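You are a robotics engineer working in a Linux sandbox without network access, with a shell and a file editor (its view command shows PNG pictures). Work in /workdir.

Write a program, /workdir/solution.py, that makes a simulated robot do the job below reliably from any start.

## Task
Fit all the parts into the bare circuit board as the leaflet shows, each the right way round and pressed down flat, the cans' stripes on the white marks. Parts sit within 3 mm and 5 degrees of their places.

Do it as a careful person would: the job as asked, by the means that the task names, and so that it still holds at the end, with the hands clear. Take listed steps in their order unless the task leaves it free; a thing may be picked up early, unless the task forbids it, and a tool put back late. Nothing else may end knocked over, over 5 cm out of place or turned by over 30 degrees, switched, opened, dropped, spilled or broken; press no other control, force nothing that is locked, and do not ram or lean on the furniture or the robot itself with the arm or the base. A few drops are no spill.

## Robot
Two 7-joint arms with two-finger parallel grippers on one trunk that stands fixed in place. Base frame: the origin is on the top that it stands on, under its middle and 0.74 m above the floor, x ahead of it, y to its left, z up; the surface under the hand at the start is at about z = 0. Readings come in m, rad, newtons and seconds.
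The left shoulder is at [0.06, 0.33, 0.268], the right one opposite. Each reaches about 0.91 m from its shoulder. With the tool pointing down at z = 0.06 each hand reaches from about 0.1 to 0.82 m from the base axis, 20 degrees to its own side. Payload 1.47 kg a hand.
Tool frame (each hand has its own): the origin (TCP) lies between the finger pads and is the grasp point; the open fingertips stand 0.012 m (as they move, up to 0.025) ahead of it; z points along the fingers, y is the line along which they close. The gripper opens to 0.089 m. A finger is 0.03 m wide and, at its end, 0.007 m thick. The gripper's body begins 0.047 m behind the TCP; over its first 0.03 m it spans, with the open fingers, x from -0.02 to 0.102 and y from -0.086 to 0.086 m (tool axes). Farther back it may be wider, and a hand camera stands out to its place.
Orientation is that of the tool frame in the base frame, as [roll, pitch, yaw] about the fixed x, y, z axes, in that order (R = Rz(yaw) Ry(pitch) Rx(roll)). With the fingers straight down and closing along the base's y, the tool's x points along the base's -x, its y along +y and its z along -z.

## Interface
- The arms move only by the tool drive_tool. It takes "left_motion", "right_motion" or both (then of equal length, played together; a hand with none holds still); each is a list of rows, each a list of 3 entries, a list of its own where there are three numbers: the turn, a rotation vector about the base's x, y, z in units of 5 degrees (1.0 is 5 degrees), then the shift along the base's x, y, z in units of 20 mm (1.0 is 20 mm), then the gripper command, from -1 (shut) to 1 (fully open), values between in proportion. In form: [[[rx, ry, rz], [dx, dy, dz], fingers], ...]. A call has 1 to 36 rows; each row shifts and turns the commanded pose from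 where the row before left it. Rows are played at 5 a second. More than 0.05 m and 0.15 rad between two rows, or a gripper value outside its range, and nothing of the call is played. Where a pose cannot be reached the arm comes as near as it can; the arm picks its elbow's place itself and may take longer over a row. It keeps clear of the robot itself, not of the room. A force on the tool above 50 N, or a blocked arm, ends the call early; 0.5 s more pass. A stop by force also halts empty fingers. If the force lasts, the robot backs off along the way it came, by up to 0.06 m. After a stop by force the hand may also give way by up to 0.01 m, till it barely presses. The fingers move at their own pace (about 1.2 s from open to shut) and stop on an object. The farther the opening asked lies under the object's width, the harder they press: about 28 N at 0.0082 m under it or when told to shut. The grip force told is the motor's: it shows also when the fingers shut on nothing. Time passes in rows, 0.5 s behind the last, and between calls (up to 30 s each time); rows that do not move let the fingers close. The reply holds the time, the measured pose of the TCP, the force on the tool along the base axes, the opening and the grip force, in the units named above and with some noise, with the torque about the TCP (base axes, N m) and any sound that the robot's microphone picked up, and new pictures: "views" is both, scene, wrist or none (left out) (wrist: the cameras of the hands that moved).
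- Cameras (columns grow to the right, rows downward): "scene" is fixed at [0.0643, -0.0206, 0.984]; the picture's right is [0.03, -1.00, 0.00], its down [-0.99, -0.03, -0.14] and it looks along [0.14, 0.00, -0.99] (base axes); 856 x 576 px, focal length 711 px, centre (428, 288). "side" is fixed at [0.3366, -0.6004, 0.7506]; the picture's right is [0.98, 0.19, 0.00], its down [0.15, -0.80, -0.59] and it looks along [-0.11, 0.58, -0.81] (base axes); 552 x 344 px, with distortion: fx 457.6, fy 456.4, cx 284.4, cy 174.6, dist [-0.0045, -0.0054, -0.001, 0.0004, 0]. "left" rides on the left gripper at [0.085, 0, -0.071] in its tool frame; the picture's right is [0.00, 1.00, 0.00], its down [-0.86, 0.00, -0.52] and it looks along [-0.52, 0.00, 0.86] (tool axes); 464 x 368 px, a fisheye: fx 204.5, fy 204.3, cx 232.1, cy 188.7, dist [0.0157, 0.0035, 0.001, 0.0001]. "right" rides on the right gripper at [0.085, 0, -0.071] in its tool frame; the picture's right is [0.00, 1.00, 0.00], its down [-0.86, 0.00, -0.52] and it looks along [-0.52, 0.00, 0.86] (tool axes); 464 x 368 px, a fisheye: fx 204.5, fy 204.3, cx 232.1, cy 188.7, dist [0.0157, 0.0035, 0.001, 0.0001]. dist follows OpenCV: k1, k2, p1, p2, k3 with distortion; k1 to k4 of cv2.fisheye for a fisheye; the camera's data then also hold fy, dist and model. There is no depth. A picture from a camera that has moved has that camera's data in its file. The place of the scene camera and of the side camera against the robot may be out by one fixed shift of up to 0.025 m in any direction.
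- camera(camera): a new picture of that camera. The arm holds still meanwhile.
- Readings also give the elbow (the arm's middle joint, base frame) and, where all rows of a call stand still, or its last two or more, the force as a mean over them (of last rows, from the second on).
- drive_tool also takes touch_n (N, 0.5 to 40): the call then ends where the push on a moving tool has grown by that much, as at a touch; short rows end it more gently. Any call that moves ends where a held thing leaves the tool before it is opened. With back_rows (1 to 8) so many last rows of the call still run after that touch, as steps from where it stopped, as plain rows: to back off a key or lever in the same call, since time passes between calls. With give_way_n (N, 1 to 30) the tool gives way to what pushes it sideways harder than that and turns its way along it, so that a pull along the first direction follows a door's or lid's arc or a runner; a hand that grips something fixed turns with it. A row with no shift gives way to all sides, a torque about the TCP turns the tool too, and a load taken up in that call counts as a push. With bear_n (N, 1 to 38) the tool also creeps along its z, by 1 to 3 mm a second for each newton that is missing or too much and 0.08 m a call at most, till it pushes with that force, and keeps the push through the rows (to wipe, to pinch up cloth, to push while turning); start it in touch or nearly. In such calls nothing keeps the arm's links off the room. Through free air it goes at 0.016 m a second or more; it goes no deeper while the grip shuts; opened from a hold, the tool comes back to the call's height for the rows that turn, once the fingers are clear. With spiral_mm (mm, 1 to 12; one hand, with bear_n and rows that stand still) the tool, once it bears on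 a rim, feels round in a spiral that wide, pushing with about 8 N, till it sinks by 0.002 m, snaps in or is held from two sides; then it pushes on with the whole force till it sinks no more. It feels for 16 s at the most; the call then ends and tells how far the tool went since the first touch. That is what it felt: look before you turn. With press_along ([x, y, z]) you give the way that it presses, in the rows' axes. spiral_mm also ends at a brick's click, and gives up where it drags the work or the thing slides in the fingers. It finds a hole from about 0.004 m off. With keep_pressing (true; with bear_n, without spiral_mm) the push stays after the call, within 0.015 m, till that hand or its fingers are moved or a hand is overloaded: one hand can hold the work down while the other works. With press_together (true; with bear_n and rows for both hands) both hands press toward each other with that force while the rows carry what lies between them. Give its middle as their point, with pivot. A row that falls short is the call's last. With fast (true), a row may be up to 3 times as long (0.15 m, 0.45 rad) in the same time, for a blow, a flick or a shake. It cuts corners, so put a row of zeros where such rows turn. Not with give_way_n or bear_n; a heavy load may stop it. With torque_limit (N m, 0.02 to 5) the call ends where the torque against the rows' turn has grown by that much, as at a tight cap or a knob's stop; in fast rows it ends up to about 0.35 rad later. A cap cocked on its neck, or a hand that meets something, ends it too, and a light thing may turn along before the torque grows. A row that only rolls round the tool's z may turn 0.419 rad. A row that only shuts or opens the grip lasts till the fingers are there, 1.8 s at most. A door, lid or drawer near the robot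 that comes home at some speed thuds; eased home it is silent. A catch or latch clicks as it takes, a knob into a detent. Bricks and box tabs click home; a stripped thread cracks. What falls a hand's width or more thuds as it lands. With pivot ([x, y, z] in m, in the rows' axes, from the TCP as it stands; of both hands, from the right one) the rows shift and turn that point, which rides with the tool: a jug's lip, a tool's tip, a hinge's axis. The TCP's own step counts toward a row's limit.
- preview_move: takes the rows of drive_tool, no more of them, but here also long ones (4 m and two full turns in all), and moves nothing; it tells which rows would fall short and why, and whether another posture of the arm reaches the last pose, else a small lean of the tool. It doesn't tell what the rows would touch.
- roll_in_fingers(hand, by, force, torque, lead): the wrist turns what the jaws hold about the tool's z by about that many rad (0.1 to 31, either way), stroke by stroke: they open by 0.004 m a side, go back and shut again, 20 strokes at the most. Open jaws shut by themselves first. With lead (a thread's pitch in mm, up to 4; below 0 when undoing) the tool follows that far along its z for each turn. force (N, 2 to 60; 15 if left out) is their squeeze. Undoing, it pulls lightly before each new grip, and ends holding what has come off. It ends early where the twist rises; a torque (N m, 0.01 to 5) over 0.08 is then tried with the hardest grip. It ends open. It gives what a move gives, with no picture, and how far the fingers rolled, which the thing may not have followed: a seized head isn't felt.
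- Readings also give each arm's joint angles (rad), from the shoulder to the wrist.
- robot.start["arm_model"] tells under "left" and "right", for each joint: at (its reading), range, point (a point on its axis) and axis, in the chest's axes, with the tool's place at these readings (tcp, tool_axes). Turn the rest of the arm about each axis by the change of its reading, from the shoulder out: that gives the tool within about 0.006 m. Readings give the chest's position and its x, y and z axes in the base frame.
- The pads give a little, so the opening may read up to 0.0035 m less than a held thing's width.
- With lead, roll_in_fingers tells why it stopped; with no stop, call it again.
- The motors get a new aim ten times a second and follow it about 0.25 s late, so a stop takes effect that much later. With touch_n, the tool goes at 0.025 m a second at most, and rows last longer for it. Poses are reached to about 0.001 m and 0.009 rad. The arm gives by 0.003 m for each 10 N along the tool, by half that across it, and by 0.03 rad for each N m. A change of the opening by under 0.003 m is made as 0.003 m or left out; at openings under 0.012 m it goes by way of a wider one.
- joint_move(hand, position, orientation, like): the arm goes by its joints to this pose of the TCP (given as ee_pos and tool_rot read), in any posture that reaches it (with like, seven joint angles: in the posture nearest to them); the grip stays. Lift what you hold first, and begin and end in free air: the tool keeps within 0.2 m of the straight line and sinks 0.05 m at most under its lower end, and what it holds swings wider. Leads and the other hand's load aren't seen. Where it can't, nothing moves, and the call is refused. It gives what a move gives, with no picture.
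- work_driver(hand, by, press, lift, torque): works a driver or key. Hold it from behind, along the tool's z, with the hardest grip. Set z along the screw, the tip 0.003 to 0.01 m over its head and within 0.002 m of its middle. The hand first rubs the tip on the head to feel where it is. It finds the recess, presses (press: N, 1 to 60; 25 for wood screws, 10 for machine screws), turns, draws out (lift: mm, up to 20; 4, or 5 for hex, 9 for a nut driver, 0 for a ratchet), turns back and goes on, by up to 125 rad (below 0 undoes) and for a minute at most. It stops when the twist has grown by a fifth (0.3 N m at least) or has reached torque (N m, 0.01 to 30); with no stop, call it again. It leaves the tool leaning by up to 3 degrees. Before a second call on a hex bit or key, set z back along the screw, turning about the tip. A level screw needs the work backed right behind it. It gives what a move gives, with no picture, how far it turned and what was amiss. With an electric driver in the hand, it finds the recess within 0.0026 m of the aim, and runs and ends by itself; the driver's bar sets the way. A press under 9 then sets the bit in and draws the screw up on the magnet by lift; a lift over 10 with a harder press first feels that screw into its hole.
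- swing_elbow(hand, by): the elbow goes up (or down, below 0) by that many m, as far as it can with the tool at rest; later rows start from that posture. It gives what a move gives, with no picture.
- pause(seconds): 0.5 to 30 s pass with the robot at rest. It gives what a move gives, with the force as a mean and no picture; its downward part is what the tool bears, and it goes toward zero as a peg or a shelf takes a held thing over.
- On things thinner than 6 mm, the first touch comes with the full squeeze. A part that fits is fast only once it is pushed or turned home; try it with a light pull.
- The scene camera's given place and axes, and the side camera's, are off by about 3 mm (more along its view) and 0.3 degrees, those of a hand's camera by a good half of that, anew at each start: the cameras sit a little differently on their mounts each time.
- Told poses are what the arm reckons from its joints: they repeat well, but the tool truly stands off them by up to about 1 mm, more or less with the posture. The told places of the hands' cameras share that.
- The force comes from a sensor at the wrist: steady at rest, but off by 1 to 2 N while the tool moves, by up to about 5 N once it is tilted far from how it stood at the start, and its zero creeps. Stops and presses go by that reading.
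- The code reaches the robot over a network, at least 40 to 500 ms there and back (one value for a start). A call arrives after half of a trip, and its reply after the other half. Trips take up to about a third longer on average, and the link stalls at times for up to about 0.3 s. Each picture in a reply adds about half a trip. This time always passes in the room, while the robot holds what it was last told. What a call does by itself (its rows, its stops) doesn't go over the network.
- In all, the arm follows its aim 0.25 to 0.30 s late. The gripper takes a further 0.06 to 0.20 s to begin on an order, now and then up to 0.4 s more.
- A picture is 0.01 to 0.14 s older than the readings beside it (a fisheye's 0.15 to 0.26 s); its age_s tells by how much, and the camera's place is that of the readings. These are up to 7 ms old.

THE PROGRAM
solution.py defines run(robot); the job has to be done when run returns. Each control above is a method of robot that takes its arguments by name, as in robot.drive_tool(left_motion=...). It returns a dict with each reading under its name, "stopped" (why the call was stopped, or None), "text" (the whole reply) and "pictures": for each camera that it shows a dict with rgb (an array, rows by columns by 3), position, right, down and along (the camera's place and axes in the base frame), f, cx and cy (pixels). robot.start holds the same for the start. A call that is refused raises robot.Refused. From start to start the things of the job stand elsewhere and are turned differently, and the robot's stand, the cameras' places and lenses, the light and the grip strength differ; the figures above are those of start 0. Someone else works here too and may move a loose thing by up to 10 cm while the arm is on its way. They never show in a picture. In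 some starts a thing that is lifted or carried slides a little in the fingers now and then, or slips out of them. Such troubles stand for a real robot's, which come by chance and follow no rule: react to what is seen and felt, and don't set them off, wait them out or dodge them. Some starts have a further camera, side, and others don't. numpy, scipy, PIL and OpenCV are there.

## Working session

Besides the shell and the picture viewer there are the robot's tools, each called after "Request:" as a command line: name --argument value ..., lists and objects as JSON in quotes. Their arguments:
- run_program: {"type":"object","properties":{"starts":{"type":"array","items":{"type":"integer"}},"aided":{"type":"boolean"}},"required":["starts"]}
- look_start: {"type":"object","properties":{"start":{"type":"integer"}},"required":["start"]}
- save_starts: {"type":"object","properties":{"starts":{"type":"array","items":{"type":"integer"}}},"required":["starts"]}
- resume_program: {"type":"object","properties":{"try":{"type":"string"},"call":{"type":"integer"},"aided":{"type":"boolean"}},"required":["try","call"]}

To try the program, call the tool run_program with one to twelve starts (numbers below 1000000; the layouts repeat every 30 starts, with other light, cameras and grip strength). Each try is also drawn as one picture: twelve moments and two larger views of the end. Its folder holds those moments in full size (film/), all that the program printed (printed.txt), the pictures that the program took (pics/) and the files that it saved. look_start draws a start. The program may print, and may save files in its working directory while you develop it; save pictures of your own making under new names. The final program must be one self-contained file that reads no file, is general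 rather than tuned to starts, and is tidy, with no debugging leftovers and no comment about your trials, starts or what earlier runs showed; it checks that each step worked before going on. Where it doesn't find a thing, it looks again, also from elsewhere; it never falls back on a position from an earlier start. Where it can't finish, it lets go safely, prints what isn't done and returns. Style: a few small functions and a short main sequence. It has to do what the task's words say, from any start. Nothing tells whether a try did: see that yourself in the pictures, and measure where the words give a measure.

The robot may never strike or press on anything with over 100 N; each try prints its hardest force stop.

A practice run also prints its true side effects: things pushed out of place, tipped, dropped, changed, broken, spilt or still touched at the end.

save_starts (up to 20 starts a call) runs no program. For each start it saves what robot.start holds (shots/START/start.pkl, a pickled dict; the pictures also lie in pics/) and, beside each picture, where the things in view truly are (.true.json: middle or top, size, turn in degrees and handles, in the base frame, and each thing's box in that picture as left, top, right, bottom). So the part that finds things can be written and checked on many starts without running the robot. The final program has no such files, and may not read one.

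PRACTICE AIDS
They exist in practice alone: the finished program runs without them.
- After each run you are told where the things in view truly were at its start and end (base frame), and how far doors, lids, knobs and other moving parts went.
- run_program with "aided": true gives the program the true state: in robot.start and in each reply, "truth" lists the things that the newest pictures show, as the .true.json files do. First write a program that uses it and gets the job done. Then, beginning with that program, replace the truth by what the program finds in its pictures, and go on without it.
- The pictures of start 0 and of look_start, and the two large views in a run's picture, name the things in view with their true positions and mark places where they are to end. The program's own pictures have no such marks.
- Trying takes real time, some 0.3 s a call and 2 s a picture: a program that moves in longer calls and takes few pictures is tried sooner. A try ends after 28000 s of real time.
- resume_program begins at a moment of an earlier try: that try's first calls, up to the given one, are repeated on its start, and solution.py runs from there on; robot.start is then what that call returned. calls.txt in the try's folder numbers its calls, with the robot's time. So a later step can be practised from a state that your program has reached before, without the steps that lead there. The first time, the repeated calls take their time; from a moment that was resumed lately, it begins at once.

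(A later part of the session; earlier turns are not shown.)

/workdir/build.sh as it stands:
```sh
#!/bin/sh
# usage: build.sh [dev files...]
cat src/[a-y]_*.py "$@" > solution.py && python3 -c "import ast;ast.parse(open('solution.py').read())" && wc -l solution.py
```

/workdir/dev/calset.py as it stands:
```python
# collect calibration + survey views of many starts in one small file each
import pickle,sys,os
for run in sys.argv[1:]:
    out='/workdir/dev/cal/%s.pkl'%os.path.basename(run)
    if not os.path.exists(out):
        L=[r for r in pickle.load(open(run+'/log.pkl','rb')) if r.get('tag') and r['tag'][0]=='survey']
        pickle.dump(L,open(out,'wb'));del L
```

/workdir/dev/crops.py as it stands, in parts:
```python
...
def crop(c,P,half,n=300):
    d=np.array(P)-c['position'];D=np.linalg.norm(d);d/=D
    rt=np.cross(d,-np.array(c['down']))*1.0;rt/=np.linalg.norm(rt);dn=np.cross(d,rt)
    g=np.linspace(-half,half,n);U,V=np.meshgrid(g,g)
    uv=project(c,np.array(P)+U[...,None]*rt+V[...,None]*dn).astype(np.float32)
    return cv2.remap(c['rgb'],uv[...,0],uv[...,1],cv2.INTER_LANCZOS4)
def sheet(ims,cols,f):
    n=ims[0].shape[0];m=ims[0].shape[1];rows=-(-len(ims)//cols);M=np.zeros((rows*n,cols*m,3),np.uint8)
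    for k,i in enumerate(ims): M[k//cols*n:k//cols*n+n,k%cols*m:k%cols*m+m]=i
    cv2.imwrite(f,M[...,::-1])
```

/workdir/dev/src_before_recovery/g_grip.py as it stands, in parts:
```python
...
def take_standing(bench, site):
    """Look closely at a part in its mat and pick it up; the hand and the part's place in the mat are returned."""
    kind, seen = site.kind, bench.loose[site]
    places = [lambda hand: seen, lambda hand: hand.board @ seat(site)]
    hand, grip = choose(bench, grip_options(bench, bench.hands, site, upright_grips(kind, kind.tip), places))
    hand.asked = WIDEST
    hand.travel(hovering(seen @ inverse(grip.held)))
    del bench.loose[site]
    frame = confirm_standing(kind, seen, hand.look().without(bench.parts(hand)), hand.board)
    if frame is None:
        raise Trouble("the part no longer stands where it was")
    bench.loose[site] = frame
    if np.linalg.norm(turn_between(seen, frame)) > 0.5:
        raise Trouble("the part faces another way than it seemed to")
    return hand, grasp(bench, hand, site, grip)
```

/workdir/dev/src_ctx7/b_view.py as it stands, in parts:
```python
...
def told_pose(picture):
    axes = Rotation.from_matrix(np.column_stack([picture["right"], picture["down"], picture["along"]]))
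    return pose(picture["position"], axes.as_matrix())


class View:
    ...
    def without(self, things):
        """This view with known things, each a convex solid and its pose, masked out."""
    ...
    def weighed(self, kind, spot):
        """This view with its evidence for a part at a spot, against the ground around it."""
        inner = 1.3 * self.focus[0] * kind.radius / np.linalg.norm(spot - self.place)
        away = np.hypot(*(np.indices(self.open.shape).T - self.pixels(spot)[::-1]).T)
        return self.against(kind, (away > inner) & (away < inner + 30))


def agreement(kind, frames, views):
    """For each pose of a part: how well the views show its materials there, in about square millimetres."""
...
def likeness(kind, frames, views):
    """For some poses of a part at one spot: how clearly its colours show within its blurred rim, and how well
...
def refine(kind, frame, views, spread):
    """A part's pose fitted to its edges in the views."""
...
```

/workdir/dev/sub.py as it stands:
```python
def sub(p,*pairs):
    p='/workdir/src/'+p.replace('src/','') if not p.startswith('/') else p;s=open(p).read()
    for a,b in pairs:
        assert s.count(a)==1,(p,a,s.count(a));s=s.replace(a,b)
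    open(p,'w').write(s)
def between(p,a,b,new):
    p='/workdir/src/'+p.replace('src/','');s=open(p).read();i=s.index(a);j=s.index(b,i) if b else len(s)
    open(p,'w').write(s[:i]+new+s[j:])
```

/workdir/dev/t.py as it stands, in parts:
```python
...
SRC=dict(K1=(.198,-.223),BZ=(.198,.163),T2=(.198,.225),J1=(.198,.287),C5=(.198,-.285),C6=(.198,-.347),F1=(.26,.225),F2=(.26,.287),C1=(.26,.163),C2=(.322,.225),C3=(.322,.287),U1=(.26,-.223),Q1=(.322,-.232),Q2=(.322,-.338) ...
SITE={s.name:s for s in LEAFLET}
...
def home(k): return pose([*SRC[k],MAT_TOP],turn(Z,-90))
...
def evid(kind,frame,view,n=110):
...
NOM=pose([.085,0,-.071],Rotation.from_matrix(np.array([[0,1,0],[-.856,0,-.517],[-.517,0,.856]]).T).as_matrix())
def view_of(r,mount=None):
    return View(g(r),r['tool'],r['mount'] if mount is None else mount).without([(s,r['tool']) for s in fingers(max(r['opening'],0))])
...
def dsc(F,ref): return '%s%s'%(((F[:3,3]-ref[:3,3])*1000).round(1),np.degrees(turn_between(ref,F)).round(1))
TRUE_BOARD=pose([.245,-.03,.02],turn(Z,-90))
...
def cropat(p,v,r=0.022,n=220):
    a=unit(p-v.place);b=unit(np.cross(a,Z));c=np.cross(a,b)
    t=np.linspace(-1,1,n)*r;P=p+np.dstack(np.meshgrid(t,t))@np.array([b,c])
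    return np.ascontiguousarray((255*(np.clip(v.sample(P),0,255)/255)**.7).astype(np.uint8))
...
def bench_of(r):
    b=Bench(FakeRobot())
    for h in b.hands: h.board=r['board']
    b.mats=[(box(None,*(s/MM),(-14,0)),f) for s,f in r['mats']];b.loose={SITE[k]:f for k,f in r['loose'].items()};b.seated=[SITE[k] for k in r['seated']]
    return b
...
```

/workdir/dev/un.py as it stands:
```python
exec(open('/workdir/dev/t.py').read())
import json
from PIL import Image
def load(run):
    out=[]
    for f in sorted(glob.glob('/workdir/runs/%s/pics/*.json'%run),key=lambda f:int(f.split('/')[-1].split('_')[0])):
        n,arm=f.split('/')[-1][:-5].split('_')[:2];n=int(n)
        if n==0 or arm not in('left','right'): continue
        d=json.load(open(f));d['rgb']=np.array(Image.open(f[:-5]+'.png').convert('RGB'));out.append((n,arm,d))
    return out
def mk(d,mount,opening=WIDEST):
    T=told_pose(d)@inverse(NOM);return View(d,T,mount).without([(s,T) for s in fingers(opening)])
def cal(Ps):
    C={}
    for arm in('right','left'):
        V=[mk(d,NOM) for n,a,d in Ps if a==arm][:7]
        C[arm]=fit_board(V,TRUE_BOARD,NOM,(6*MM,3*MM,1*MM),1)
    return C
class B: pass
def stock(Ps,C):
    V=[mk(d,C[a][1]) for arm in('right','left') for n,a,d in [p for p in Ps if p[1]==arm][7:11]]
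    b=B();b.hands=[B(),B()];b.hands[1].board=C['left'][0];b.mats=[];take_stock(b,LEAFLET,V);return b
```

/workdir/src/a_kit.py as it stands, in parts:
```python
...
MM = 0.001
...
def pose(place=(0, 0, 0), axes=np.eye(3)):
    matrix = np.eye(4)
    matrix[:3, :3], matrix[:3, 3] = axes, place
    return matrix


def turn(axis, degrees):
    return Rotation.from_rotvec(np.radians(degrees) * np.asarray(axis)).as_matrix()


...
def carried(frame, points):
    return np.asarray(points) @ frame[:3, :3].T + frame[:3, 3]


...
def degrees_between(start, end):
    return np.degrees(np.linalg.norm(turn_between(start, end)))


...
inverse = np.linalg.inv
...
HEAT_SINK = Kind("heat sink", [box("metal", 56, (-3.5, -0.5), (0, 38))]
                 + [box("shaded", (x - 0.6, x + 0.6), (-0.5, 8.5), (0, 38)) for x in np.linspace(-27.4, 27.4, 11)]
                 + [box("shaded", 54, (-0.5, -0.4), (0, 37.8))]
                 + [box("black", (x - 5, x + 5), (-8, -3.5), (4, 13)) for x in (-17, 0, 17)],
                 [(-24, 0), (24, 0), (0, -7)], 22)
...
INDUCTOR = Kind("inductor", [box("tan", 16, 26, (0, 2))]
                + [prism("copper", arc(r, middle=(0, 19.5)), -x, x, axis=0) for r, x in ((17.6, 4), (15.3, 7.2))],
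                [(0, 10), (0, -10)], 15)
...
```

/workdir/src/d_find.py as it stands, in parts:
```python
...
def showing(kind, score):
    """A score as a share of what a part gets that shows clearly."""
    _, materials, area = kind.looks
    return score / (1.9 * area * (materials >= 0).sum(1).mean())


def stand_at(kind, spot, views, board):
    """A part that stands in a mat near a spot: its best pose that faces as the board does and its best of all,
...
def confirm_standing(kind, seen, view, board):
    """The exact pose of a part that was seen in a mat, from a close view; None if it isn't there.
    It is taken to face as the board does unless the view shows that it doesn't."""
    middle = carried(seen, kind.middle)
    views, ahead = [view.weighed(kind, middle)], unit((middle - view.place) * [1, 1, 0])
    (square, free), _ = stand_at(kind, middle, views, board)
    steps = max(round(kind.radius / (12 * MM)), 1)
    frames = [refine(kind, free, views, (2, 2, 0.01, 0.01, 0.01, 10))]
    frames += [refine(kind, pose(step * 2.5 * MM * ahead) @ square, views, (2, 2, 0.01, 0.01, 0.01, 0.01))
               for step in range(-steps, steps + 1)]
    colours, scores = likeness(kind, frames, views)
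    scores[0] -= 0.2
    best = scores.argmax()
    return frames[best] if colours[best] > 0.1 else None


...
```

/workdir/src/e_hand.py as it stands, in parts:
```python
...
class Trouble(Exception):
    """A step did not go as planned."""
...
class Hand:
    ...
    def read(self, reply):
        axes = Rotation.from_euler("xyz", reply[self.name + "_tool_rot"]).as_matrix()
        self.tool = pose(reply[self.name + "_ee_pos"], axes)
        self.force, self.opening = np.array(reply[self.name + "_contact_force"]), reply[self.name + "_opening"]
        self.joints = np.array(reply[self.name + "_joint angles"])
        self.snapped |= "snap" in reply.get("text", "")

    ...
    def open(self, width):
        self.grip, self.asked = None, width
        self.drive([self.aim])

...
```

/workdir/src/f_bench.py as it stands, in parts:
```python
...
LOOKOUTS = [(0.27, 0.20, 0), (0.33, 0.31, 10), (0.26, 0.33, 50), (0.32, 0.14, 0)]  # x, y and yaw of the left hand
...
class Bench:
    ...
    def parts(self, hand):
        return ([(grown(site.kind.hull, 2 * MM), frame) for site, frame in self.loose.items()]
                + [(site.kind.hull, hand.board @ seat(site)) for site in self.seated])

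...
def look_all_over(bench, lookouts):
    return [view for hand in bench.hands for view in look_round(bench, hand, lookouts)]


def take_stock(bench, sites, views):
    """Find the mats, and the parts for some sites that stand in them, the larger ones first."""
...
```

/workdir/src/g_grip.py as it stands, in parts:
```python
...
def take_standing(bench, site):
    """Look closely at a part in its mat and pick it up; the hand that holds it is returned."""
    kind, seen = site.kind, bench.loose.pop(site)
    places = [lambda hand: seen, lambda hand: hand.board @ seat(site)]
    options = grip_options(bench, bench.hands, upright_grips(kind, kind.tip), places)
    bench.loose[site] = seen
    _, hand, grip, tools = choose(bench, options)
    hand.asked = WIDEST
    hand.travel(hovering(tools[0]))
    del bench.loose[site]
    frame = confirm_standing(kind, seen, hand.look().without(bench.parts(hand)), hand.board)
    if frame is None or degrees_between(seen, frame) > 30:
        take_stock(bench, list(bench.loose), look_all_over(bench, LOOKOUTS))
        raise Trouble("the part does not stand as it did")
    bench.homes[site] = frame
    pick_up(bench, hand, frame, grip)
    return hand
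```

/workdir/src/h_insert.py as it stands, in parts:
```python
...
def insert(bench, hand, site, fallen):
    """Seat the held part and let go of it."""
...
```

View /workdir/v/a.png

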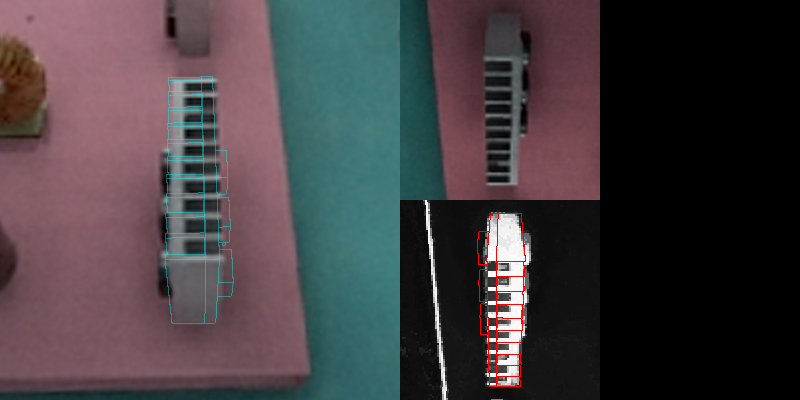

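```bash
cd /workdir && export OMP_NUM_THREADS=1 OPENBLAS_NUM_THREADS=1 && cat > /tmp/a.py <<'E'
exec(open('/workdir/dev/un.py').read())
Ps=load('042_start37');C=cal(Ps);b=stock(Ps,C)
print(' '.join('%d%s(%d,%d,%d)'%(n,a[0],*(told_pose(d)@inverse(NOM))[:3,3]*1000) for n,a,d in Ps[40:]))
pickle.dump((Ps[40:],C,b.loose[SITE['L1']]),open('/tmp/p37.pkl','wb'))
E
python3 /tmp/a.py; tail -n +560 runs/042_start37/calls.txt | awk '{printf "%s@%s%s ",$1,$2,substr($4,1,1)}' | cut -c1-2600
```

```text
614l(254,-75,95) 637l(260,-291,89) 686l(250,-116,128) 690l(250,-116,128) 694l(250,-117,129) 699l(250,-136,89) 703l(249,-135,89) 707l(249,-135,89) 711l(249,-135,89) 715l(249,-135,89) 720l(249,-134,89) 738r(299,-298,129) 742r(299,-298,129) 746r(299,-298,128) 751r(387,-88,88) 759l(387,-87,89) 763l(387,-87,89) 767l(191,20,89) 771l(191,19,89) 775l(191,20,89) 779l(191,20,89) 783l(191,20,90) 787l(191,20,89) 796r(268,-199,128) 800r(328,-309,128) 804r(258,-329,129) 808r(319,-139,128) 812r(298,-39,128) 816r(199,-39,128) 820r(159,-99,129) 824r(359,-459,128) 828r(239,-529,128) 833l(269,199,129) 837l(329,309,129) 842l(260,329,129) 846l(319,139,129) 850l(299,39,130) 854l(200,39,129) 858l(160,99,130) 862l(359,459,129) 866l(240,529,129) 871r(309,74,89) 875r(308,74,88) 879r(308,74,88) 883r(307,73,88) 887r(307,74,89) 892r(307,74,88) 910r(204,165,89) 915r(203,165,89) 919r(203,165,89) 923r(203,165,88) 927r(203,165,88) 931r(204,165,88) 949r(279,-56,198) 952r(279,-56,198) 955r(279,-56,198) 958r(279,-56,199) 1009r(320,160,89)
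560@831.6d 561@832.9d 562@833.0c 563@835.1d 564@837.1d 565@838.0d 566@838.9d 567@839.8d 568@840.7d 569@841.6d 570@842.9d 571@843.8d 572@844.9d 573@845.8d 574@846.7d 575@847.6d 576@848.7d 577@849.9d 578@851.2d 579@852.3d 580@853.8p 581@853.9p 582@862.8d 583@864.2d 584@865.5d 585@865.7c 586@869.0d 587@871.1d 588@873.0d 589@874.4d 590@875.7d 591@876.8d 592@879.7d 593@881.6d 594@882.5d 595@883.4d 596@884.3d 597@885.6d 598@886.5d 599@887.4d 600@888.3d 601@889.3d 602@890.2d 603@891.1d 604@892.0d 605@892.9d 606@893.8d 607@894.7d 608@895.9d 609@896.8d 610@897.7d 611@898.6d 612@899.7d 613@901.0d 614@901.9d 615@903.2d 616@904.8d 617@906.4d 618@907.4d 619@908.7d 620@910.6d 621@911.5d 622@912.4d 623@913.3d 624@914.2d 625@915.1d 626@916.1d 627@917.0d 628@918.1d 629@918.2p 630@926.9d 631@928.2d 632@928.4c 633@928.6p 634@932.5d 635@933.8d 636@934.0c 637@934.2p 638@938.1d 639@939.4d 640@939.6c 641@944.2p 642@952.1d 643@953.2d 644@954.5d 645@954.7c 646@955.0p 647@958.3d 648@959.6d 649@959.8c 650@960.0p 651@963.4d 652@964.7d 653@964.8c 654@965.1p 655@968.4d 656@969.7d 657@969.9c 658@970.1p 659@973.4d 660@974.7d 661@974.9c 662@975.1p 663@978.6d 664@979.9d 665@980.0c 666@1018.1d 667@1021.1d 668@1022.1d 669@1025.9j 670@1026.1p 671@1027.6d 672@1031.8d 673@1033.6d 674@1035.1d 675@1036.7d 676@1037.8d 677@1040.2d 678@1044.7d 679@1044.8p 680@1049.2d 681@1050.4d 682@1050.6c 683@1050.8p 684@1054.8d 685@1056.1d 686@1056.3c 687@1056.5p 688@1060.4d 689@1061.7d 690@1061.8c 691@1064.1p 692@1072.1d 693@1073.8d 694@1075.1d 695@1075.2c 696@1079.6d 697@1080.5d 698@1082.0j 699@1082.2p 700@1087.3d 701@1088.6d 702@1088.8c 703@1089.0p 704@1092.4d 705@1093.7d 706@1093.9c 707@1096.1p 708@1099.8d 709@1101.1d 710@1101.3c 711@1101.5p 712@1104.8d 713@1106.1d 714@1106.2c 715@1106.5p 716@1109.8d 717@1111.1d 718@1111.3c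 719@1111.5p 720@1114.8d 721@1116.1d 722@1116.3c 723@1116.5p 724@1119.8d 725@1121.1d 726@1121.3c 727@1121.5p 728@1124.8d 729@1126.1d 730@1126.3c 731@1164.2d 732@1166.7d 733@1167.6d 734@1169.2j 735@1169.4p 736@1172.9d 737@1174.2d 738@1174.4c 739@1174.7p 740@1177.0d 741@1178.2d 742@1178.4c 743@1178.6p 744@1181.3d 745@1182.6d 746@1182.8c 747@1183.0p 748@1185.9d 749@1187.2d 750@1187.4c 751@1187.6p 752@1189.8d 753@1191.1d 754@1191.3c 755@1191.5p 756@1195.4d 757@1196.7d 758@1196.8c 759@1197.1p 760@1199.0d 761@1200.3d 762@1200.4c 763@1200.7p 764@1204.4d 765@1205.7d 766@1205.8c 767@1206.0p 768@1208.5d 769@1209.9d 770@1210.0c 771@1212.6d 772@1212.7p 773@1216.2d 774@1217.5d 775@1217.7c 776@1217.9p 777@1220.2d 778@1221.5d 779@1221.6c 780@1221.9p 781@1224.6d 782@1225.9d 783@1226.0c 784@1226.2p 785@12
```

```bash
cd /workdir && export OMP_NUM_THREADS=1 OPENBLAS_NUM_THREADS=1 && cat > /tmp/a.py <<'E'
exec(open('/workdir/dev/un.py').read())
Ps,C,seen=pickle.load(open('/tmp/p37.pkl','rb'));D={n:(a,d) for n,a,d in Ps}
V=lambda n:mk(D[n][1],C[D[n][0]][1])
v=V(637);F=confirm_standing(INDUCTOR,seen,v,C['left'][0]);print(dsc(F,home('L1')))
ims=[crop(INDUCTOR,F,v,220,margin=.008)]
p=np.array([.249,-.122,.04])
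ims+=[cropat(p,V(n),.04) for n in (686,690,694,699,703,707,711,715,720)]
sheet(ims,5,'v/a.png')
E
python3 /tmp/a.py
```

```text
[-0.3 -0.2  0.1][-0. -0. -0.]
```

View /workdir/v/a.png

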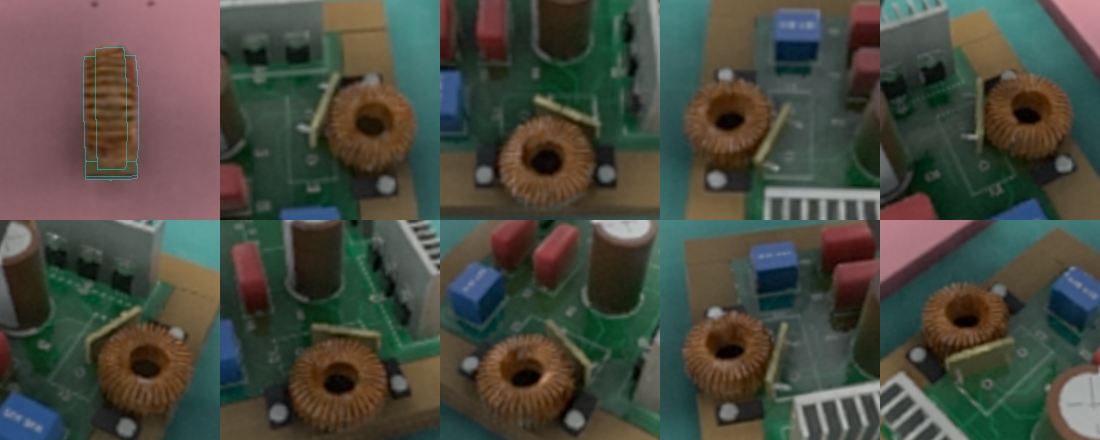

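```bash
cd /workdir && cat > /tmp/e.py <<'E'
import sys;sys.path.insert(0,'/workdir/dev')
from sub import *
sub('g_grip.py',
("""    if frame is None or degrees_between(seen, frame) > 30:
        take_stock(bench, list(bench.loose), look_all_over(bench, LOOKOUTS))
        raise Trouble("the part does not stand as it did")
""","""    if frame is None:
        take_stock(bench, list(bench.loose), look_all_over(bench, LOOKOUTS))
        raise Trouble("the part does not stand where it did")
    if degrees_between(seen, frame) > 30:
        if degrees_between(frame, hand.board) < 10:
            bench.loose[site] = frame
        else:
            bench.left_at = carried(frame, kind.middle)
        raise Trouble("the part is not turned as it seemed from afar")
"""))
E
python3 /tmp/e.py; ./build.sh dev/z0.py
```

```text
1666 solution.py
```

Request:
run_program --starts '[34,37]' --aided true

```text
start 34: the program ran to its end; ended at 1020 s after 630 calls; force stops 2, the hardest at 50 N; side effects: none; picture: runs/043_start34/film.png
truly, at the start (base frame, m): round buzzer middle [0.198, 0.163, 0.016], turned -90.0 degrees; blue relay middle [0.198, -0.223, 0.019], turned -90.0 degrees; green terminal connector middle [0.198, 0.287, 0.02], turned -90.0 degrees; small transformer middle [0.198, 0.225, 0.02], turned -90.0 degrees; red film capacitor middle [0.198, -0.285, 0.021], turned -90.0 degrees; red film capacitor middle [0.198, -0.347, 0.021], turned -90.0 degrees; orange blade fuse middle [0.26, 0.287, 0.017], turned -90.0 degrees; orange blade fuse middle [0.26, 0.225, 0.017], turned -90.0 degrees; black can capacitor middle [0.322, 0.287, 0.024], turned -90.0 degrees; black can capacitor middle [0.322, 0.225, 0.024], turned -90.0 degrees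; black can capacitor middle [0.26, 0.163, 0.024], turned -90.0 degrees; green control card middle [0.259, -0.223, 0.025], turned -90.0 degrees; heat sink middle [0.323, -0.232, 0.03], turned -90.0 degrees; heat sink middle [0.323, -0.338, 0.03], turned -90.0 degrees; copper ring inductor middle [0.26, -0.291, 0.03], turned -90.0 degrees; brown can capacitor middle [0.26, -0.347, 0.031], turned -90.0 degrees
truly, at the end (base frame, m): round buzzer middle [0.217, -0.004, 0.022], turned -90.0 degrees; blue relay middle [0.207, -0.112, 0.025], turned -90.0 degrees; green terminal connector middle [0.207, 0.054, 0.026], turned -90.0 degrees; small transformer middle [0.207, 0.022, 0.026], turned -90.0 degrees; red film capacitor middle [0.226, -0.076, 0.027], turned -90.0 degrees; red film capacitor middle [0.203, -0.076, 0.027], turned -90.0 degrees; orange blade fuse middle [0.253, 0.054, 0.031], turned -90.0 degrees; orange blade fuse middle [0.279, 0.054, 0.032], turned -90.0 degrees; black can capacitor middle [0.237, 0.022, 0.03], turned -90.0 degrees; black can capacitor middle [0.261, 0.022, 0.031], turned -90.0 degrees; black can capacitor middle [0.286, 0.022, 0.03], turned -90.0 degrees; green control card middle [0.202, -0.034, 0.032], turned -90.0 degrees; heat sink middle [0.289, -0.094, 0.036], turned -90.0 degrees; heat sink middle [0.289, -0.026, 0.036], turned -90.0 degrees; copper ring inductor middle [0.249, -0.114, 0.036], turned -90.0 degrees; brown can capacitor middle [0.255, -0.076, 0.037], turned -90.0 degrees
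All parts are fitted.
tilts 16 {'F1': 2, 'C1': 2}
F1:2 F2:1top cpu 56

start 37: the program ran to its end; ended at 1453 s after 985 calls; force stops 0; side effects: none; picture: runs/043_start37/film.png
truly, at the start (base frame, m): round buzzer middle [0.198, 0.163, 0.016], turned -90.0 degrees; blue relay middle [0.198, -0.223, 0.019], turned -90.0 degrees; green terminal connector middle [0.198, 0.287, 0.02], turned -90.0 degrees; small transformer middle [0.198, 0.225, 0.02], turned -90.0 degrees; red film capacitor middle [0.198, -0.285, 0.021], turned -90.0 degrees; red film capacitor middle [0.198, -0.347, 0.021], turned -90.0 degrees; orange blade fuse middle [0.26, 0.287, 0.017], turned -90.0 degrees; orange blade fuse middle [0.26, 0.225, 0.017], turned -90.0 degrees; black can capacitor middle [0.322, 0.287, 0.024], turned -90.0 degrees; black can capacitor middle [0.322, 0.225, 0.024], turned -90.0 degrees; black can capacitor middle [0.26, 0.163, 0.024], turned -90.0 degrees; green control card middle [0.259, -0.223, 0.025], turned -90.0 degrees; heat sink middle [0.323, -0.232, 0.03], turned -90.0 degrees; heat sink middle [0.323, -0.338, 0.03], turned -90.0 degrees; copper ring inductor middle [0.26, -0.291, 0.03], turned -90.0 degrees; brown can capacitor middle [0.26, -0.347, 0.031], turned -90.0 degrees
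truly, at the end (base frame, m): round buzzer middle [0.217, -0.004, 0.022], turned -90.0 degrees; blue relay middle [0.207, -0.112, 0.025], turned -90.0 degrees; green terminal connector middle [0.207, 0.054, 0.026], turned -90.0 degrees; small transformer middle [0.207, 0.022, 0.027], turned -90.0 degrees; red film capacitor middle [0.226, -0.076, 0.027], turned -90.0 degrees; red film capacitor middle [0.203, -0.076, 0.027], turned -90.0 degrees; orange blade fuse middle [0.253, 0.054, 0.031], turned -90.0 degrees; orange blade fuse middle [0.279, 0.054, 0.031], turned -90.0 degrees; black can capacitor middle [0.237, 0.022, 0.03], turned -90.0 degrees; black can capacitor middle [0.261, 0.022, 0.03], turned -90.0 degrees; black can capacitor middle [0.285, 0.022, 0.03], turned -90.0 degrees; green control card middle [0.202, -0.034, 0.031], turned -90.0 degrees; heat sink middle [0.289, -0.026, 0.036], turned -90.0 degrees; heat sink middle [0.289, -0.094, 0.036], turned -90.0 degrees; copper ring inductor middle [0.249, -0.114, 0.036], turned -90.0 degrees; brown can capacitor middle [0.255, -0.076, 0.037], turned -90.0 degrees
heat sink Q2: the pins did not find their holes
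All parts are fitted.
tilts 16 {}
F1:1top Q2:31 cpu 329
```

```bash
cd /workdir && awk '/===== Q2/,/===== C4/' runs/043_start37/trace.txt | grep -v PREVIEW | sed "s/array//g; s/  */ /g" | cut -c1-200 | awk 'NR<=22 || NR>=60' | head -60; grep "cal " runs/043_start37/trace.txt; grep -A1 -B1 "STOPPED" runs/043_start34/trace.txt | cut -c1-200
```

```text
[  29] cal right [245.4 -29.1  20.1][ 0.1 -0.   0.2] [ 83.5  -0.5 -69.7]
[  87] cal left [244.8 -29.9  20.4][ 0.   0.2 -0.1] [ 85.3   1.6 -71.7]
[ 485]  press 23  [0.5 0.3 1.9][ 0.1 -0.1  0.2] 5.7/11 5.6/14 5.4/18 3.3/19 3.0/22 1.9/24
[ 488] STOPPED 302 stopped in row 1 (right hand): the force on the tool passed its limit at 50 N (the readings are from after the stop); the commanded pose is now the me
[ 488]  press 39 SNAP [ 0.5  0.2 -3.9][ 0.3 -0.1 -0.1] 0.5/24 -1.0/25 -3.9/1
--
[ 544]   caught [ 0.4 -0.4  0.2] [ -5.6  -0.5 -16.3]
[ 566] STOPPED 358 stopped in row 1 (right hand): the force on the tool passed its limit at 50 N (the readings are from after the stop); the commanded pose is now the me
[ 566]  press 39 SNAP top 9.5/0 7.4/0 4.8/-0 2.3/0 2.3/4 2.2/8 2.1/10 1.9/15 1.9/20 1.8/23 1.8/27 1.9/30 -1.0/2
```

```bash
cd /workdir && awk '/===== Q2/{f=1} /===== C4/{f=0} f' runs/043_start37/trace.txt | grep -v PREVIEW | sed "s/array//g; s/  */ /g" | cut -c1-190 > /tmp/q.txt; wc -l /tmp/q.txt; grep -n "=====" runs/043_start37/trace.txt | tail -7; awk '/===== sink Q2|Q2 call/{f=1} /C4 call/{f=0} f' runs/043_start37/trace.txt | grep -v PREVIEW | sed "s/array//g; s/  */ /g" | cut -c1-190 > /tmp/q.txt; head -16 /tmp/q.txt; echo ...; tail -22 /tmp/q.txt
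```

```text
0 /tmp/q.txt
96:[ 635] ===== control card U1 call 432
104:[ 686] ===== heat sink Q1 call 462
112:[ 732] ===== heat sink Q2 call 491
190:[1303] ===== brown can C4 call 889
199:[1357] ===== inductor L1 call 922
207:[1402] ===== large transformer T1 call 953
215:[1446] ===== clearing away call 981
[ 732] ===== heat sink Q2 call 491
[ 738] choose right [(0.01, 'r', 87, 12, '*'), (0.04, 'r', 87, 12), (0.07, 'r', 87, 12)] 0.01
[ 743] confirm [ 325.5 -344.5 14.4][ 0. 0. -0.1] -> [ 323.1 -343.2 14.1][0. 0. 0.2]
[ 757] closed 12.0 12.1 [ 0.8 0. -0.4] [-1. 0. 0.2] 
[ 768] press 6 [0.7 0.1 6.3][-0. -0.1 0. ] 11.4/0 9.0/0 6.8/0 6.4/4 6.3/10
[ 770] free [0.4 5.1 0. ] [ 0.3 -2. -5.2]
[ 776] press 6 [0.2 0.5 6.1][-0.1 -0.1 0. ] 10.4/0 8.2/0 6.1/0 6.1/4 6.1/12
[ 778] free [0.7 4.4 0. ] [ 0.4 -1.7 -4.4]
[ 784] press 6 [-0.6 -0.2 6. ][-0.1 0.1 0.1] 10.2/0 8.1/0 6.0/1 6.0/7
[ 786] free [-0.4 4.7 0. ] [-1. -1.8 -6.4]
[ 792] press 6 [ 0.2 -0.5 6. ][-0.1 0.1 0. ] 10.5/-0 8.4/0 6.0/1 6.0/7
[ 794] free [-0.5 4.7 0.1] [ 0.2 -1.4 -3.3]
[ 800] press 6 [-0.2 -1.3 5.9][-0.3 0.1 0. ] 10.6/0 8.2/0 6.1/-0 5.9/7
[ 802] free [-0.5 4.1 0. ] [-0.3 -1.6 -4.5]
[ 808] press 6 [-0.1 1. 5.7][-0.1 0. 0. ] 10.4/0 8.1/0 5.8/0 5.7/7
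[ 810] free [-1.9 4.9 0. ] [ 0.4 -1.2 -3.4]
...
[ 986] press 6 [-1.1 -0.8 4.9][-0. 0.1 0. ] 9.1/0 7.4/0 4.8/1 4.8/4 4.9/10
[ 988] free [0.8 4.4 0. ] [ 0.3 -2.2 -6. ]
[ 994] press 6 [0.8 1.9 5. ][-0.1 0.1 0. ] 9.1/0 6.9/1 5.0/2 5.0/7
[ 996] free [0.5 4.7 0.1] [-0.4 -1. -3.8]
[1003] press 6 [ 0.5 -1.6 4.8][-0. 0.1 0. ] 9.3/0 7.0/0 4.8/1 4.8/5 4.8/10
[1005] free [ 0.8 4.9 -0.2] [ 0.7 -1.6 -4. ]
[1012] press 6 [-1.7 -0.5 4.8][-0. -0.2 0. ] 9.5/0 7.3/1 5.0/0 4.8/5 4.8/10
[1014] free [ 0.7 4.9 -0.1] [ 0.7 -1.8 -4.9]
[1015] TROUBLE the pins did not find their holes [] ['persist', 'fit', 'insert', 'catches']
[1015] choose right [(1.2, 'r', 162, 12, '*'), (1.2, 'r', 165, 12), (1.2, 'r', 253, 12)] 1.2
[1032] laid [236.3 78.8 130. ]
[1066] lying 6 -0.98 (([252. , 182.3, 90.1]), 'z', ([-71. , 61.7, 33.9]), 'x', ([-53.6, -16.1, -82.9])) []
[1121] spots [[212.0, 99.0, 17.0], [214.0, 103.0, 20.0], [217.0, 113.0, 24.0]]
[1160] lying 6 1.79 (([213.8, 106.3, 24.5]), 'z', ([ 96.1, -27.6, 0.6]), 'x', ([ 26.9, 93. , -25.1])) [('heat sink', 74.0, 90, [211.0, 106.0, 25.0])]
[1160] choose right [(0.7, 'r', 89, 56, '*'), (1.04, 'l', 41, 56), (1.29, 'r', 89, 56)] 0.7
[1208] closed 56.0 56.1 [ 0.3 0. -0.1] [-1. 0.1 0.1] 
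[1243] held [ 0.5 0.2 -0.2][ 2.3 0. -0.1] [('heat sink', -180.0, 47, [280.0, 25.0, 164.0])]
[1255] closed 12.0 12.1 [-0.4 0. -0.3] [0.1 0.9 1.2] 
[1289] press 6 [-0.5 -0.2 6.1][ 0.1 0.2 -0.2] 11.9/-0 9.5/0 7.9/0 6.9/5 6.1/8
[1292] caught [-0.3 1.2 0.4] [ 3.1 -7.1 -7.6]
[1296] press 21 [ 0.1 -0. 3.6][-0.3 -0.1 0. ] 5.7/10 5.4/13 5.0/17 4.0/20 3.6/23
[1298] press 39 SNAP [-0.1 -0.4 -0.1][-0.3 -0.2 0. ] 3.1/26 -0.1/21
```

```bash
cd /workdir && export OMP_NUM_THREADS=1 OPENBLAS_NUM_THREADS=1; python3 dev/calset.py runs/039_start* runs/043_start*; cat > dev/standset.py <<'E'
# collect the close looks at standing parts of traced runs
import pickle,sys,os
out='/workdir/dev/stand.pkl';D=pickle.load(open(out,'rb')) if os.path.exists(out) else {}
for run in sys.argv[1:]:
    if os.path.exists(run+'/log.pkl') and os.path.basename(run) not in D:
        D[os.path.basename(run)]=[r for r in pickle.load(open(run+'/log.pkl','rb')) if r.get('tag') and r['tag'][1]=='take_standing' and r['tag'][0][0] in 'QLU']
pickle.dump(D,open(out,'wb'));print(len(D),sum(map(len,D.values())))
E
python3 dev/standset.py runs/03[789]_start* runs/043_start*; cat > /tmp/a.py <<'E'
exec(open('/workdir/dev/t.py').read())
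D=pickle.load(open('dev/stand.pkl','rb'));r=[r for r in D['043_start37'] if r['tag'][0]=='Q2'][0]
b=bench_of(r);h=b.hands[0];v=view_of(r).without(b.parts(h));k=HEAT_SINK
seen=pose([.3255,-.3445,.0144],turn(Z,-90));H=home('Q2')
w=[v.weighed(k,carried(seen,k.middle))]
print([dsc(f,H) for f in stand_at(k,carried(seen,k.middle),w,r['board'])[0]])
fr=[pose([.0003,dy*MM,0])@H for dy in np.arange(-8,9)]
print(showing(k,agreement(k,np.array(fr),w)));print(*likeness(k,fr,w),sep='\n')
sheet([crop(k,H,v,400,margin=.012),cv2.resize(evid(k,H,v,200),(200,400))],2,'v/a.png')
E
python3 /tmp/a.py; grep -h confirm runs/03[789]*/trace.txt runs/043*/trace.txt | grep -E "\[ *32[0-9]\.[0-9] +-(2|3)" | sed 's/.*confirm//; s/  */ /g' | awk -F'->' '{print $1 "|" $2}' | sed 's/\]\[[^]]*\]/]/g' | awk '{printf "%s ", $0} NR%4==0{print ""}' | head -20
```

```text
25 96
['[  0.9 -16.8   0.1][0.  0.  0.2]', '[-0.5 -4.1  0.1][0.  0.  7.7]']
[0.26 0.25 0.23 0.24 0.23 0.24 0.24 0.21 0.19 0.19 0.16 0.14 0.13 0.12 0.08 0.07 0.04]
[0.98 0.97 0.97 0.96 0.96 0.95 0.94 0.91 0.87 0.81 0.76 0.7  0.65 0.61 0.59 0.56 0.54]
[-4.08 -4.11 -3.99 -3.84 -4.1  -4.01 -3.94 -3.97 -3.64 -4.05 -4.22 -4.23 -4.27 -4.21 -4.14 -4.49 -4.47]
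 [ 325.4 -338.1 14.2] | [ 322.8 -337.6 13.9]  [ 323.1 -231.4 14.2] | [ 322.9 -231.9 13.9]  [ 325.7 -339.1 13.9] | [ 322.1 -337.9 14.2]  [ 323.8 -232.3 13.9] | [ 322. -232.4 14.2] 
 [ 324.8 -338.6 14.2] | [ 322.2 -337.5 14.4]  [ 322.6 -232.8 14.2] | [ 322. -232.3 14.4]  [ 323.1 -232. 14.4] | [ 322.4 -232.1 14.4]  [ 323.9 -338.2 14.4] | [ 322.3 -337.9 14.2] 
 [ 324.6 -337.8 14.2] | [ 323.2 -337.5 13.1]  [ 322.4 -232.4 14.2] | [ 323. -232. 13.1]  [ 323.3 -338.5 14.3] | [ 321.8 -337.3 14.3]  [ 323.3 -230.8 14.3] | [ 321.6 -232.1 14.3] 
 [ 322.4 -232.1 14.6] | [ 322.2 -232.4 14.6]  [ 323.4 -339. 14.6] | [ 322.5 -337.7 13.8]  [ 323.9 -338.8 15. ] | [ 322.2 -338.4 14.3]  [ 323.1 -232.2 15. ] | [ 322.3 -232.5 14.3] 
 [ 325.1 -339.4 14.2] | [ 322.4 -338.1 14.8]  [ 323.4 -233.3 14.2] | [ 322.2 -232.6 14.8]  [ 322.9 -339.1 14.3] | [ 322. -337.9 14.4]  [ 323.1 -232.7 14.3] | [ 321.9 -232.8 14.4] 
 [ 323.9 -338.5 14. ] | [ 322. -337.8 14.2]  [ 323.6 -231.9 14. ] | [ 323. -232.4 14. ]  [ 324.9 -338.6 14.3] | [ 322.2 -338.1 14.2]  [ 322.6 -231.7 14.3] | [ 322.3 -232.5 14.2] 
 [ 324.1 -340.7 13.9] | [ 321.4 -337.9 14.8]  [ 323.2 -232.3 13.9] | [ 321.4 -233.3 14.8]  [ 322.5 -338.3 14.1] | [ 321.9 -337.6 13.5]  [ 322. -231.8 14.1] | [ 321.9 -232.3 13.5] 
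 [ 323. -338.5 14.4] | [ 322.1 -337.7 14.1]  [ 324.2 -338. 14.7] | [ 322.3 -337.8 14.6]  [ 322.7 -232.6 14.7] | [ 322.4 -232.1 14.6]  [ 324.4 -338.8 14.5] | [ 322.8 -337.8 14.1] 
 [ 323.1 -231.9 14.5] | [ 322.5 -232. 14.1]  [ 325. -338.9 14.2] | [ 322.4 -337.9 14.6]  [ 323.8 -231.8 14.2] | [ 322.3 -232.8 14.6]  [ 323.1 -339.1 14. ] | [ 322.1 -337.6 14.5] 
 [ 324. -232.4 14. ] | [ 322.1 -232. 14.5]  [ 325.3 -340.1 14.1] | [ 321.3 -337.9 15.1]  [ 323.2 -233.4 14.1] | [ 321.6 -233.1 15.1]  [ 323.7 -339.4 14.9] | [ 322.1 -337.5 14.8] 
 [ 322.1 -232.9 14.9] | [ 322.1 -232. 14.8]  [ 324.4 -338.8 14.4] | [ 322.3 -337.5 15. ]  [ 324.2 -232.2 14.4] | [ 322.1 -232.4 15. ]  [ 325. -337.7 14. ] | [ 322.9 -337.4 13.1] 
 [ 322.9 -232.4 14. ] | [ 322.5 -231.9 13.1]  [ 325. -338.7 14.2] | [ 322.3 -337.8 14.8]  [ 323.2 -232. 14.2] | [ 322.3 -232.2 14.8]  [ 324.5 -339.2 14.5] | [ 322. -337.9 14.3] 
 [ 323. -232.8 14.5] | [ 322.4 -231.8 14.3]  [ 324.7 -338.9 13.7] | [ 321.8 -337.5 13.8]  [ 322.6 -232.1 13.7] | [ 321.6 -232.2 13.8]  [ 324.7 -231.2 14.4] | [ 322. -232. 14.4] 
 [ 325.5 -344.5 14.4] | [ 323.1 -343.2 14.1] 
```

View /workdir/v/a.png

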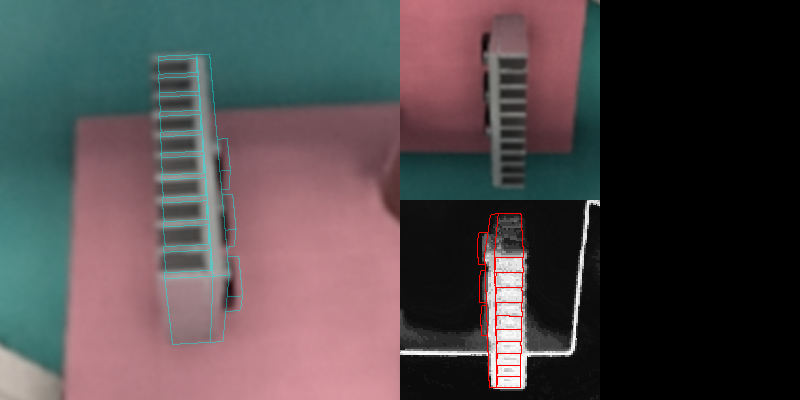

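```bash
cd /workdir && export OMP_NUM_THREADS=1 OPENBLAS_NUM_THREADS=1 && cat > /tmp/e.py <<'E'
import sys;sys.path.insert(0,'/workdir/dev')
from sub import *
sub('d_find.py',
("""    steps = max(round(kind.radius / (12 * MM)), 1)
    frames = [refine(kind, free, views, (2, 2, 0.01, 0.01, 0.01, 10))]
    frames += [refine(kind, pose(step * 2.5 * MM * ahead) @ square, views, (2, 2, 0.01, 0.01, 0.01, 0.01))
               for step in range(-steps, steps + 1)]
""","""    stride, spare = 2.5 * MM * ahead, max(round(kind.radius / (9 * MM)), 1)  # one view leaves the distance in doubt
    first, last = sorted([0, round((seen - square)[:3, 3] @ stride / (stride @ stride))])
    frames = [refine(kind, free, views, (2, 2, 0.01, 0.01, 0.01, 10))]
    frames += [refine(kind, pose(step * stride) @ square, views, (2, 2, 0.01, 0.01, 0.01, 0.01))
               for step in range(first - spare, last + spare + 1)]
"""))
E
python3 /tmp/e.py; cat > dev/stand.py <<'E'
exec(open('/workdir/dev/t.py').read())
D=pickle.load(open('dev/stand.pkl','rb'));rng=np.random.default_rng(1);_l=likeness;M={}
def likeness(k,fr,vs):
    r=_l(k,fr,vs);M['fr'],M['s']=fr,r[1].copy();return r
for run in sorted(D)[int(sys.argv[1])::2]:
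    out=[]
    for r in D[run]:
        name=r['tag'][0];k=SITE[name].kind;n=min([n for n in SRC if SITE[n].kind is k],key=lambda n:np.linalg.norm(SRC[n]-r['tool'][:2,3]))
        b=bench_of(r);h=b.hands[0];v=view_of(r).without(b.parts(h));H=r['board']@inverse(TRUE_BOARD)@home(n)
        seen=pose([rng.normal()*.0015,rng.normal()*.003-.003*(n=='Q2'),0])@H
        F=confirm_standing(k,seen,v,r['board'])
        if F is None: out.append(n+' None');continue
        far=[s for f,s in zip(M['fr'],M['s']) if np.linalg.norm((f-F)[:3,3])>.002]
        out.append('%s %s m%.2f'%(n,((F-H)[:2,3]*1000).round(1),M['s'].max()-max(far,default=-9)))
    print(run[-2:],' '.join(out).replace('  ',' '),flush=True)
E
(python3 dev/stand.py 0 > /tmp/s0.txt & python3 dev/stand.py 1 > /tmp/s1.txt; wait); cat /tmp/s0.txt /tmp/s1.txt
```

```text
11 U1 [ 0. -0.1] m1.98 Q2 [ 0.8 -0.1] m0.40 Q1 [ 0.9 -0.4] m0.41 L1 [ 0.4 -0.5] m0.41
15 U1 [0.2 0.1] m2.43 Q2 [0.2 0.8] m0.27 Q1 [ 0. -0.] m0.38 L1 [0.5 0. ] m0.24
22 U1 [-0.2 -0. ] m3.22 Q2 [1.2 0. ] m0.43 Q1 [ 1. -0.6] m0.47 L1 [ 0. -0.3] m0.68
24 U1 [-0.  0.1] m2.24 Q1 [ 0.2 -0.1] m0.35 Q2 [1. 0.4] m0.33 L1 [0.1 0.1] m0.58
26 U1 [-0.  0.3] m2.17 Q2 [1.6 0.1] m0.46 Q1 [ 1.2 -0.3] m0.46 L1 [0.5 0.1] m0.24
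t1 
16 U1 [-0.1 -0.3] m1.83 Q2 [0.4 0.5] m0.37 Q1 [ 0.4 -0.2] m0.42 L1 [ 0.2 -0.4] m0.41
29 U1 [-0.3 -0.1] m2.19 Q2 [-0.2 -0.4] m0.33 Q1 [-0.1 -0.5] m0.44 L1 [ 0.4 -0.2] m0.47
10 U1 [0.6 0.1] m1.66 Q2 [0.4 0.6] m0.27 Q1 [0.3 0.3] m0.44 L1 [ 0.6 -0.4] m0.64
17 U1 [-0. -0.1] m2.73 Q2 [0. 0.4] m0.37 Q1 [ 0.2 -0.2] m0.45 L1 [ 0.5 -0.4] m0.57
22 U1 [-0.1 -0.2] m7.08 Q2 [ 0.3 -0.3] m0.47 Q1 [ 0.2 -0.7] m0.51 L1 [ 0.2 -0.6] m0.95
27 U1 [ 0.1 -0.1] m2.49 Q2 [0.1 0.4] m0.37 Q1 [0.6 0.5] m0.47 L1 [ 0.7 -0.2] m0.42
37 U1 [ 0.6 -0. ] m1.29 Q1 [0.6 0. ] m0.36 Q2 [-0.1 -1. ] m0.37 L1 [0.5 0.1] m0.76
14 U1 [-0.2 -0.4] m2.33 Q2 [-0.  0.4] m0.42 Q1 [-0.2 -0.1] m0.47 L1 [-0.6 -0.6] m0.76
18 U1 [-0.  0.1] m1.69 Q1 [ 0.4 -0.1] m0.45 Q2 [-0.3 -0.1] m0.44 L1 [-0. -0.] m0.49
23 U1 [ 0.9 -0.2] m2.82 Q2 [0.1 0.5] m0.23 Q1 [ 0. -0.1] m0.39 L1 [ 1.1 -0.2] m0.67
25 U1 [-0.3 -0.1] m1.59 Q2 [0.4 0. ] m0.32 Q1 [ 0.4 -0.1] m0.42 L1 [-0.8 -0.3] m0.34
t3 U1 [-0.6 -0. ] m2.53 Q2 [1.1 0.9] m0.33 Q1 [0.6 0. ] m0.46 L1 [-0.1 -0.1] m0.71
12 U1 [-0.3 -0.1] m1.52 Q2 [1.1 0.2] m0.29 Q1 [ 0.8 -0.2] m0.40 L1 [-0.1 -0.1] m0.53
28 U1 [-0.1 0.3] m1.88 Q2 [0.1 0.2] m0.39 Q1 [ 0.3 -0.1] m0.50 L1 [ 0.3 -0.2] m0.80
t1 U1 [ 0.1 -0. ] m0.99 Q2 [0. 0.1] m0.43 Q1 [ 0. -0.8] m0.43 L1 [ 0.6 -0.3] m0.57
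13 U1 [ 0.2 -0.1] m2.18 Q2 [0.2 1.3] m0.36 Q1 [0.3 0.1] m0.43 L1 [ 1.3 -0.4] m0.30
19 U1 [-0.2 -0.2] m2.64 Q2 [1. 0.5] m0.21 Q1 [ 0.7 -0.3] m0.37 L1 [-0. -0.4] m0.48
26 U1 [0.3 0.1] m2.59 Q2 [0.1 0.2] m0.39 Q1 [ 0.3 -0.2] m0.49 L1 [1.1 0. ] m0.54
34 U1 [-0.6 -0.2] m1.90 Q2 [0.2 0.8] m0.39 Q1 [0. 0.1] m0.42 L1 [ 0.1 -0.7] m0.30
```

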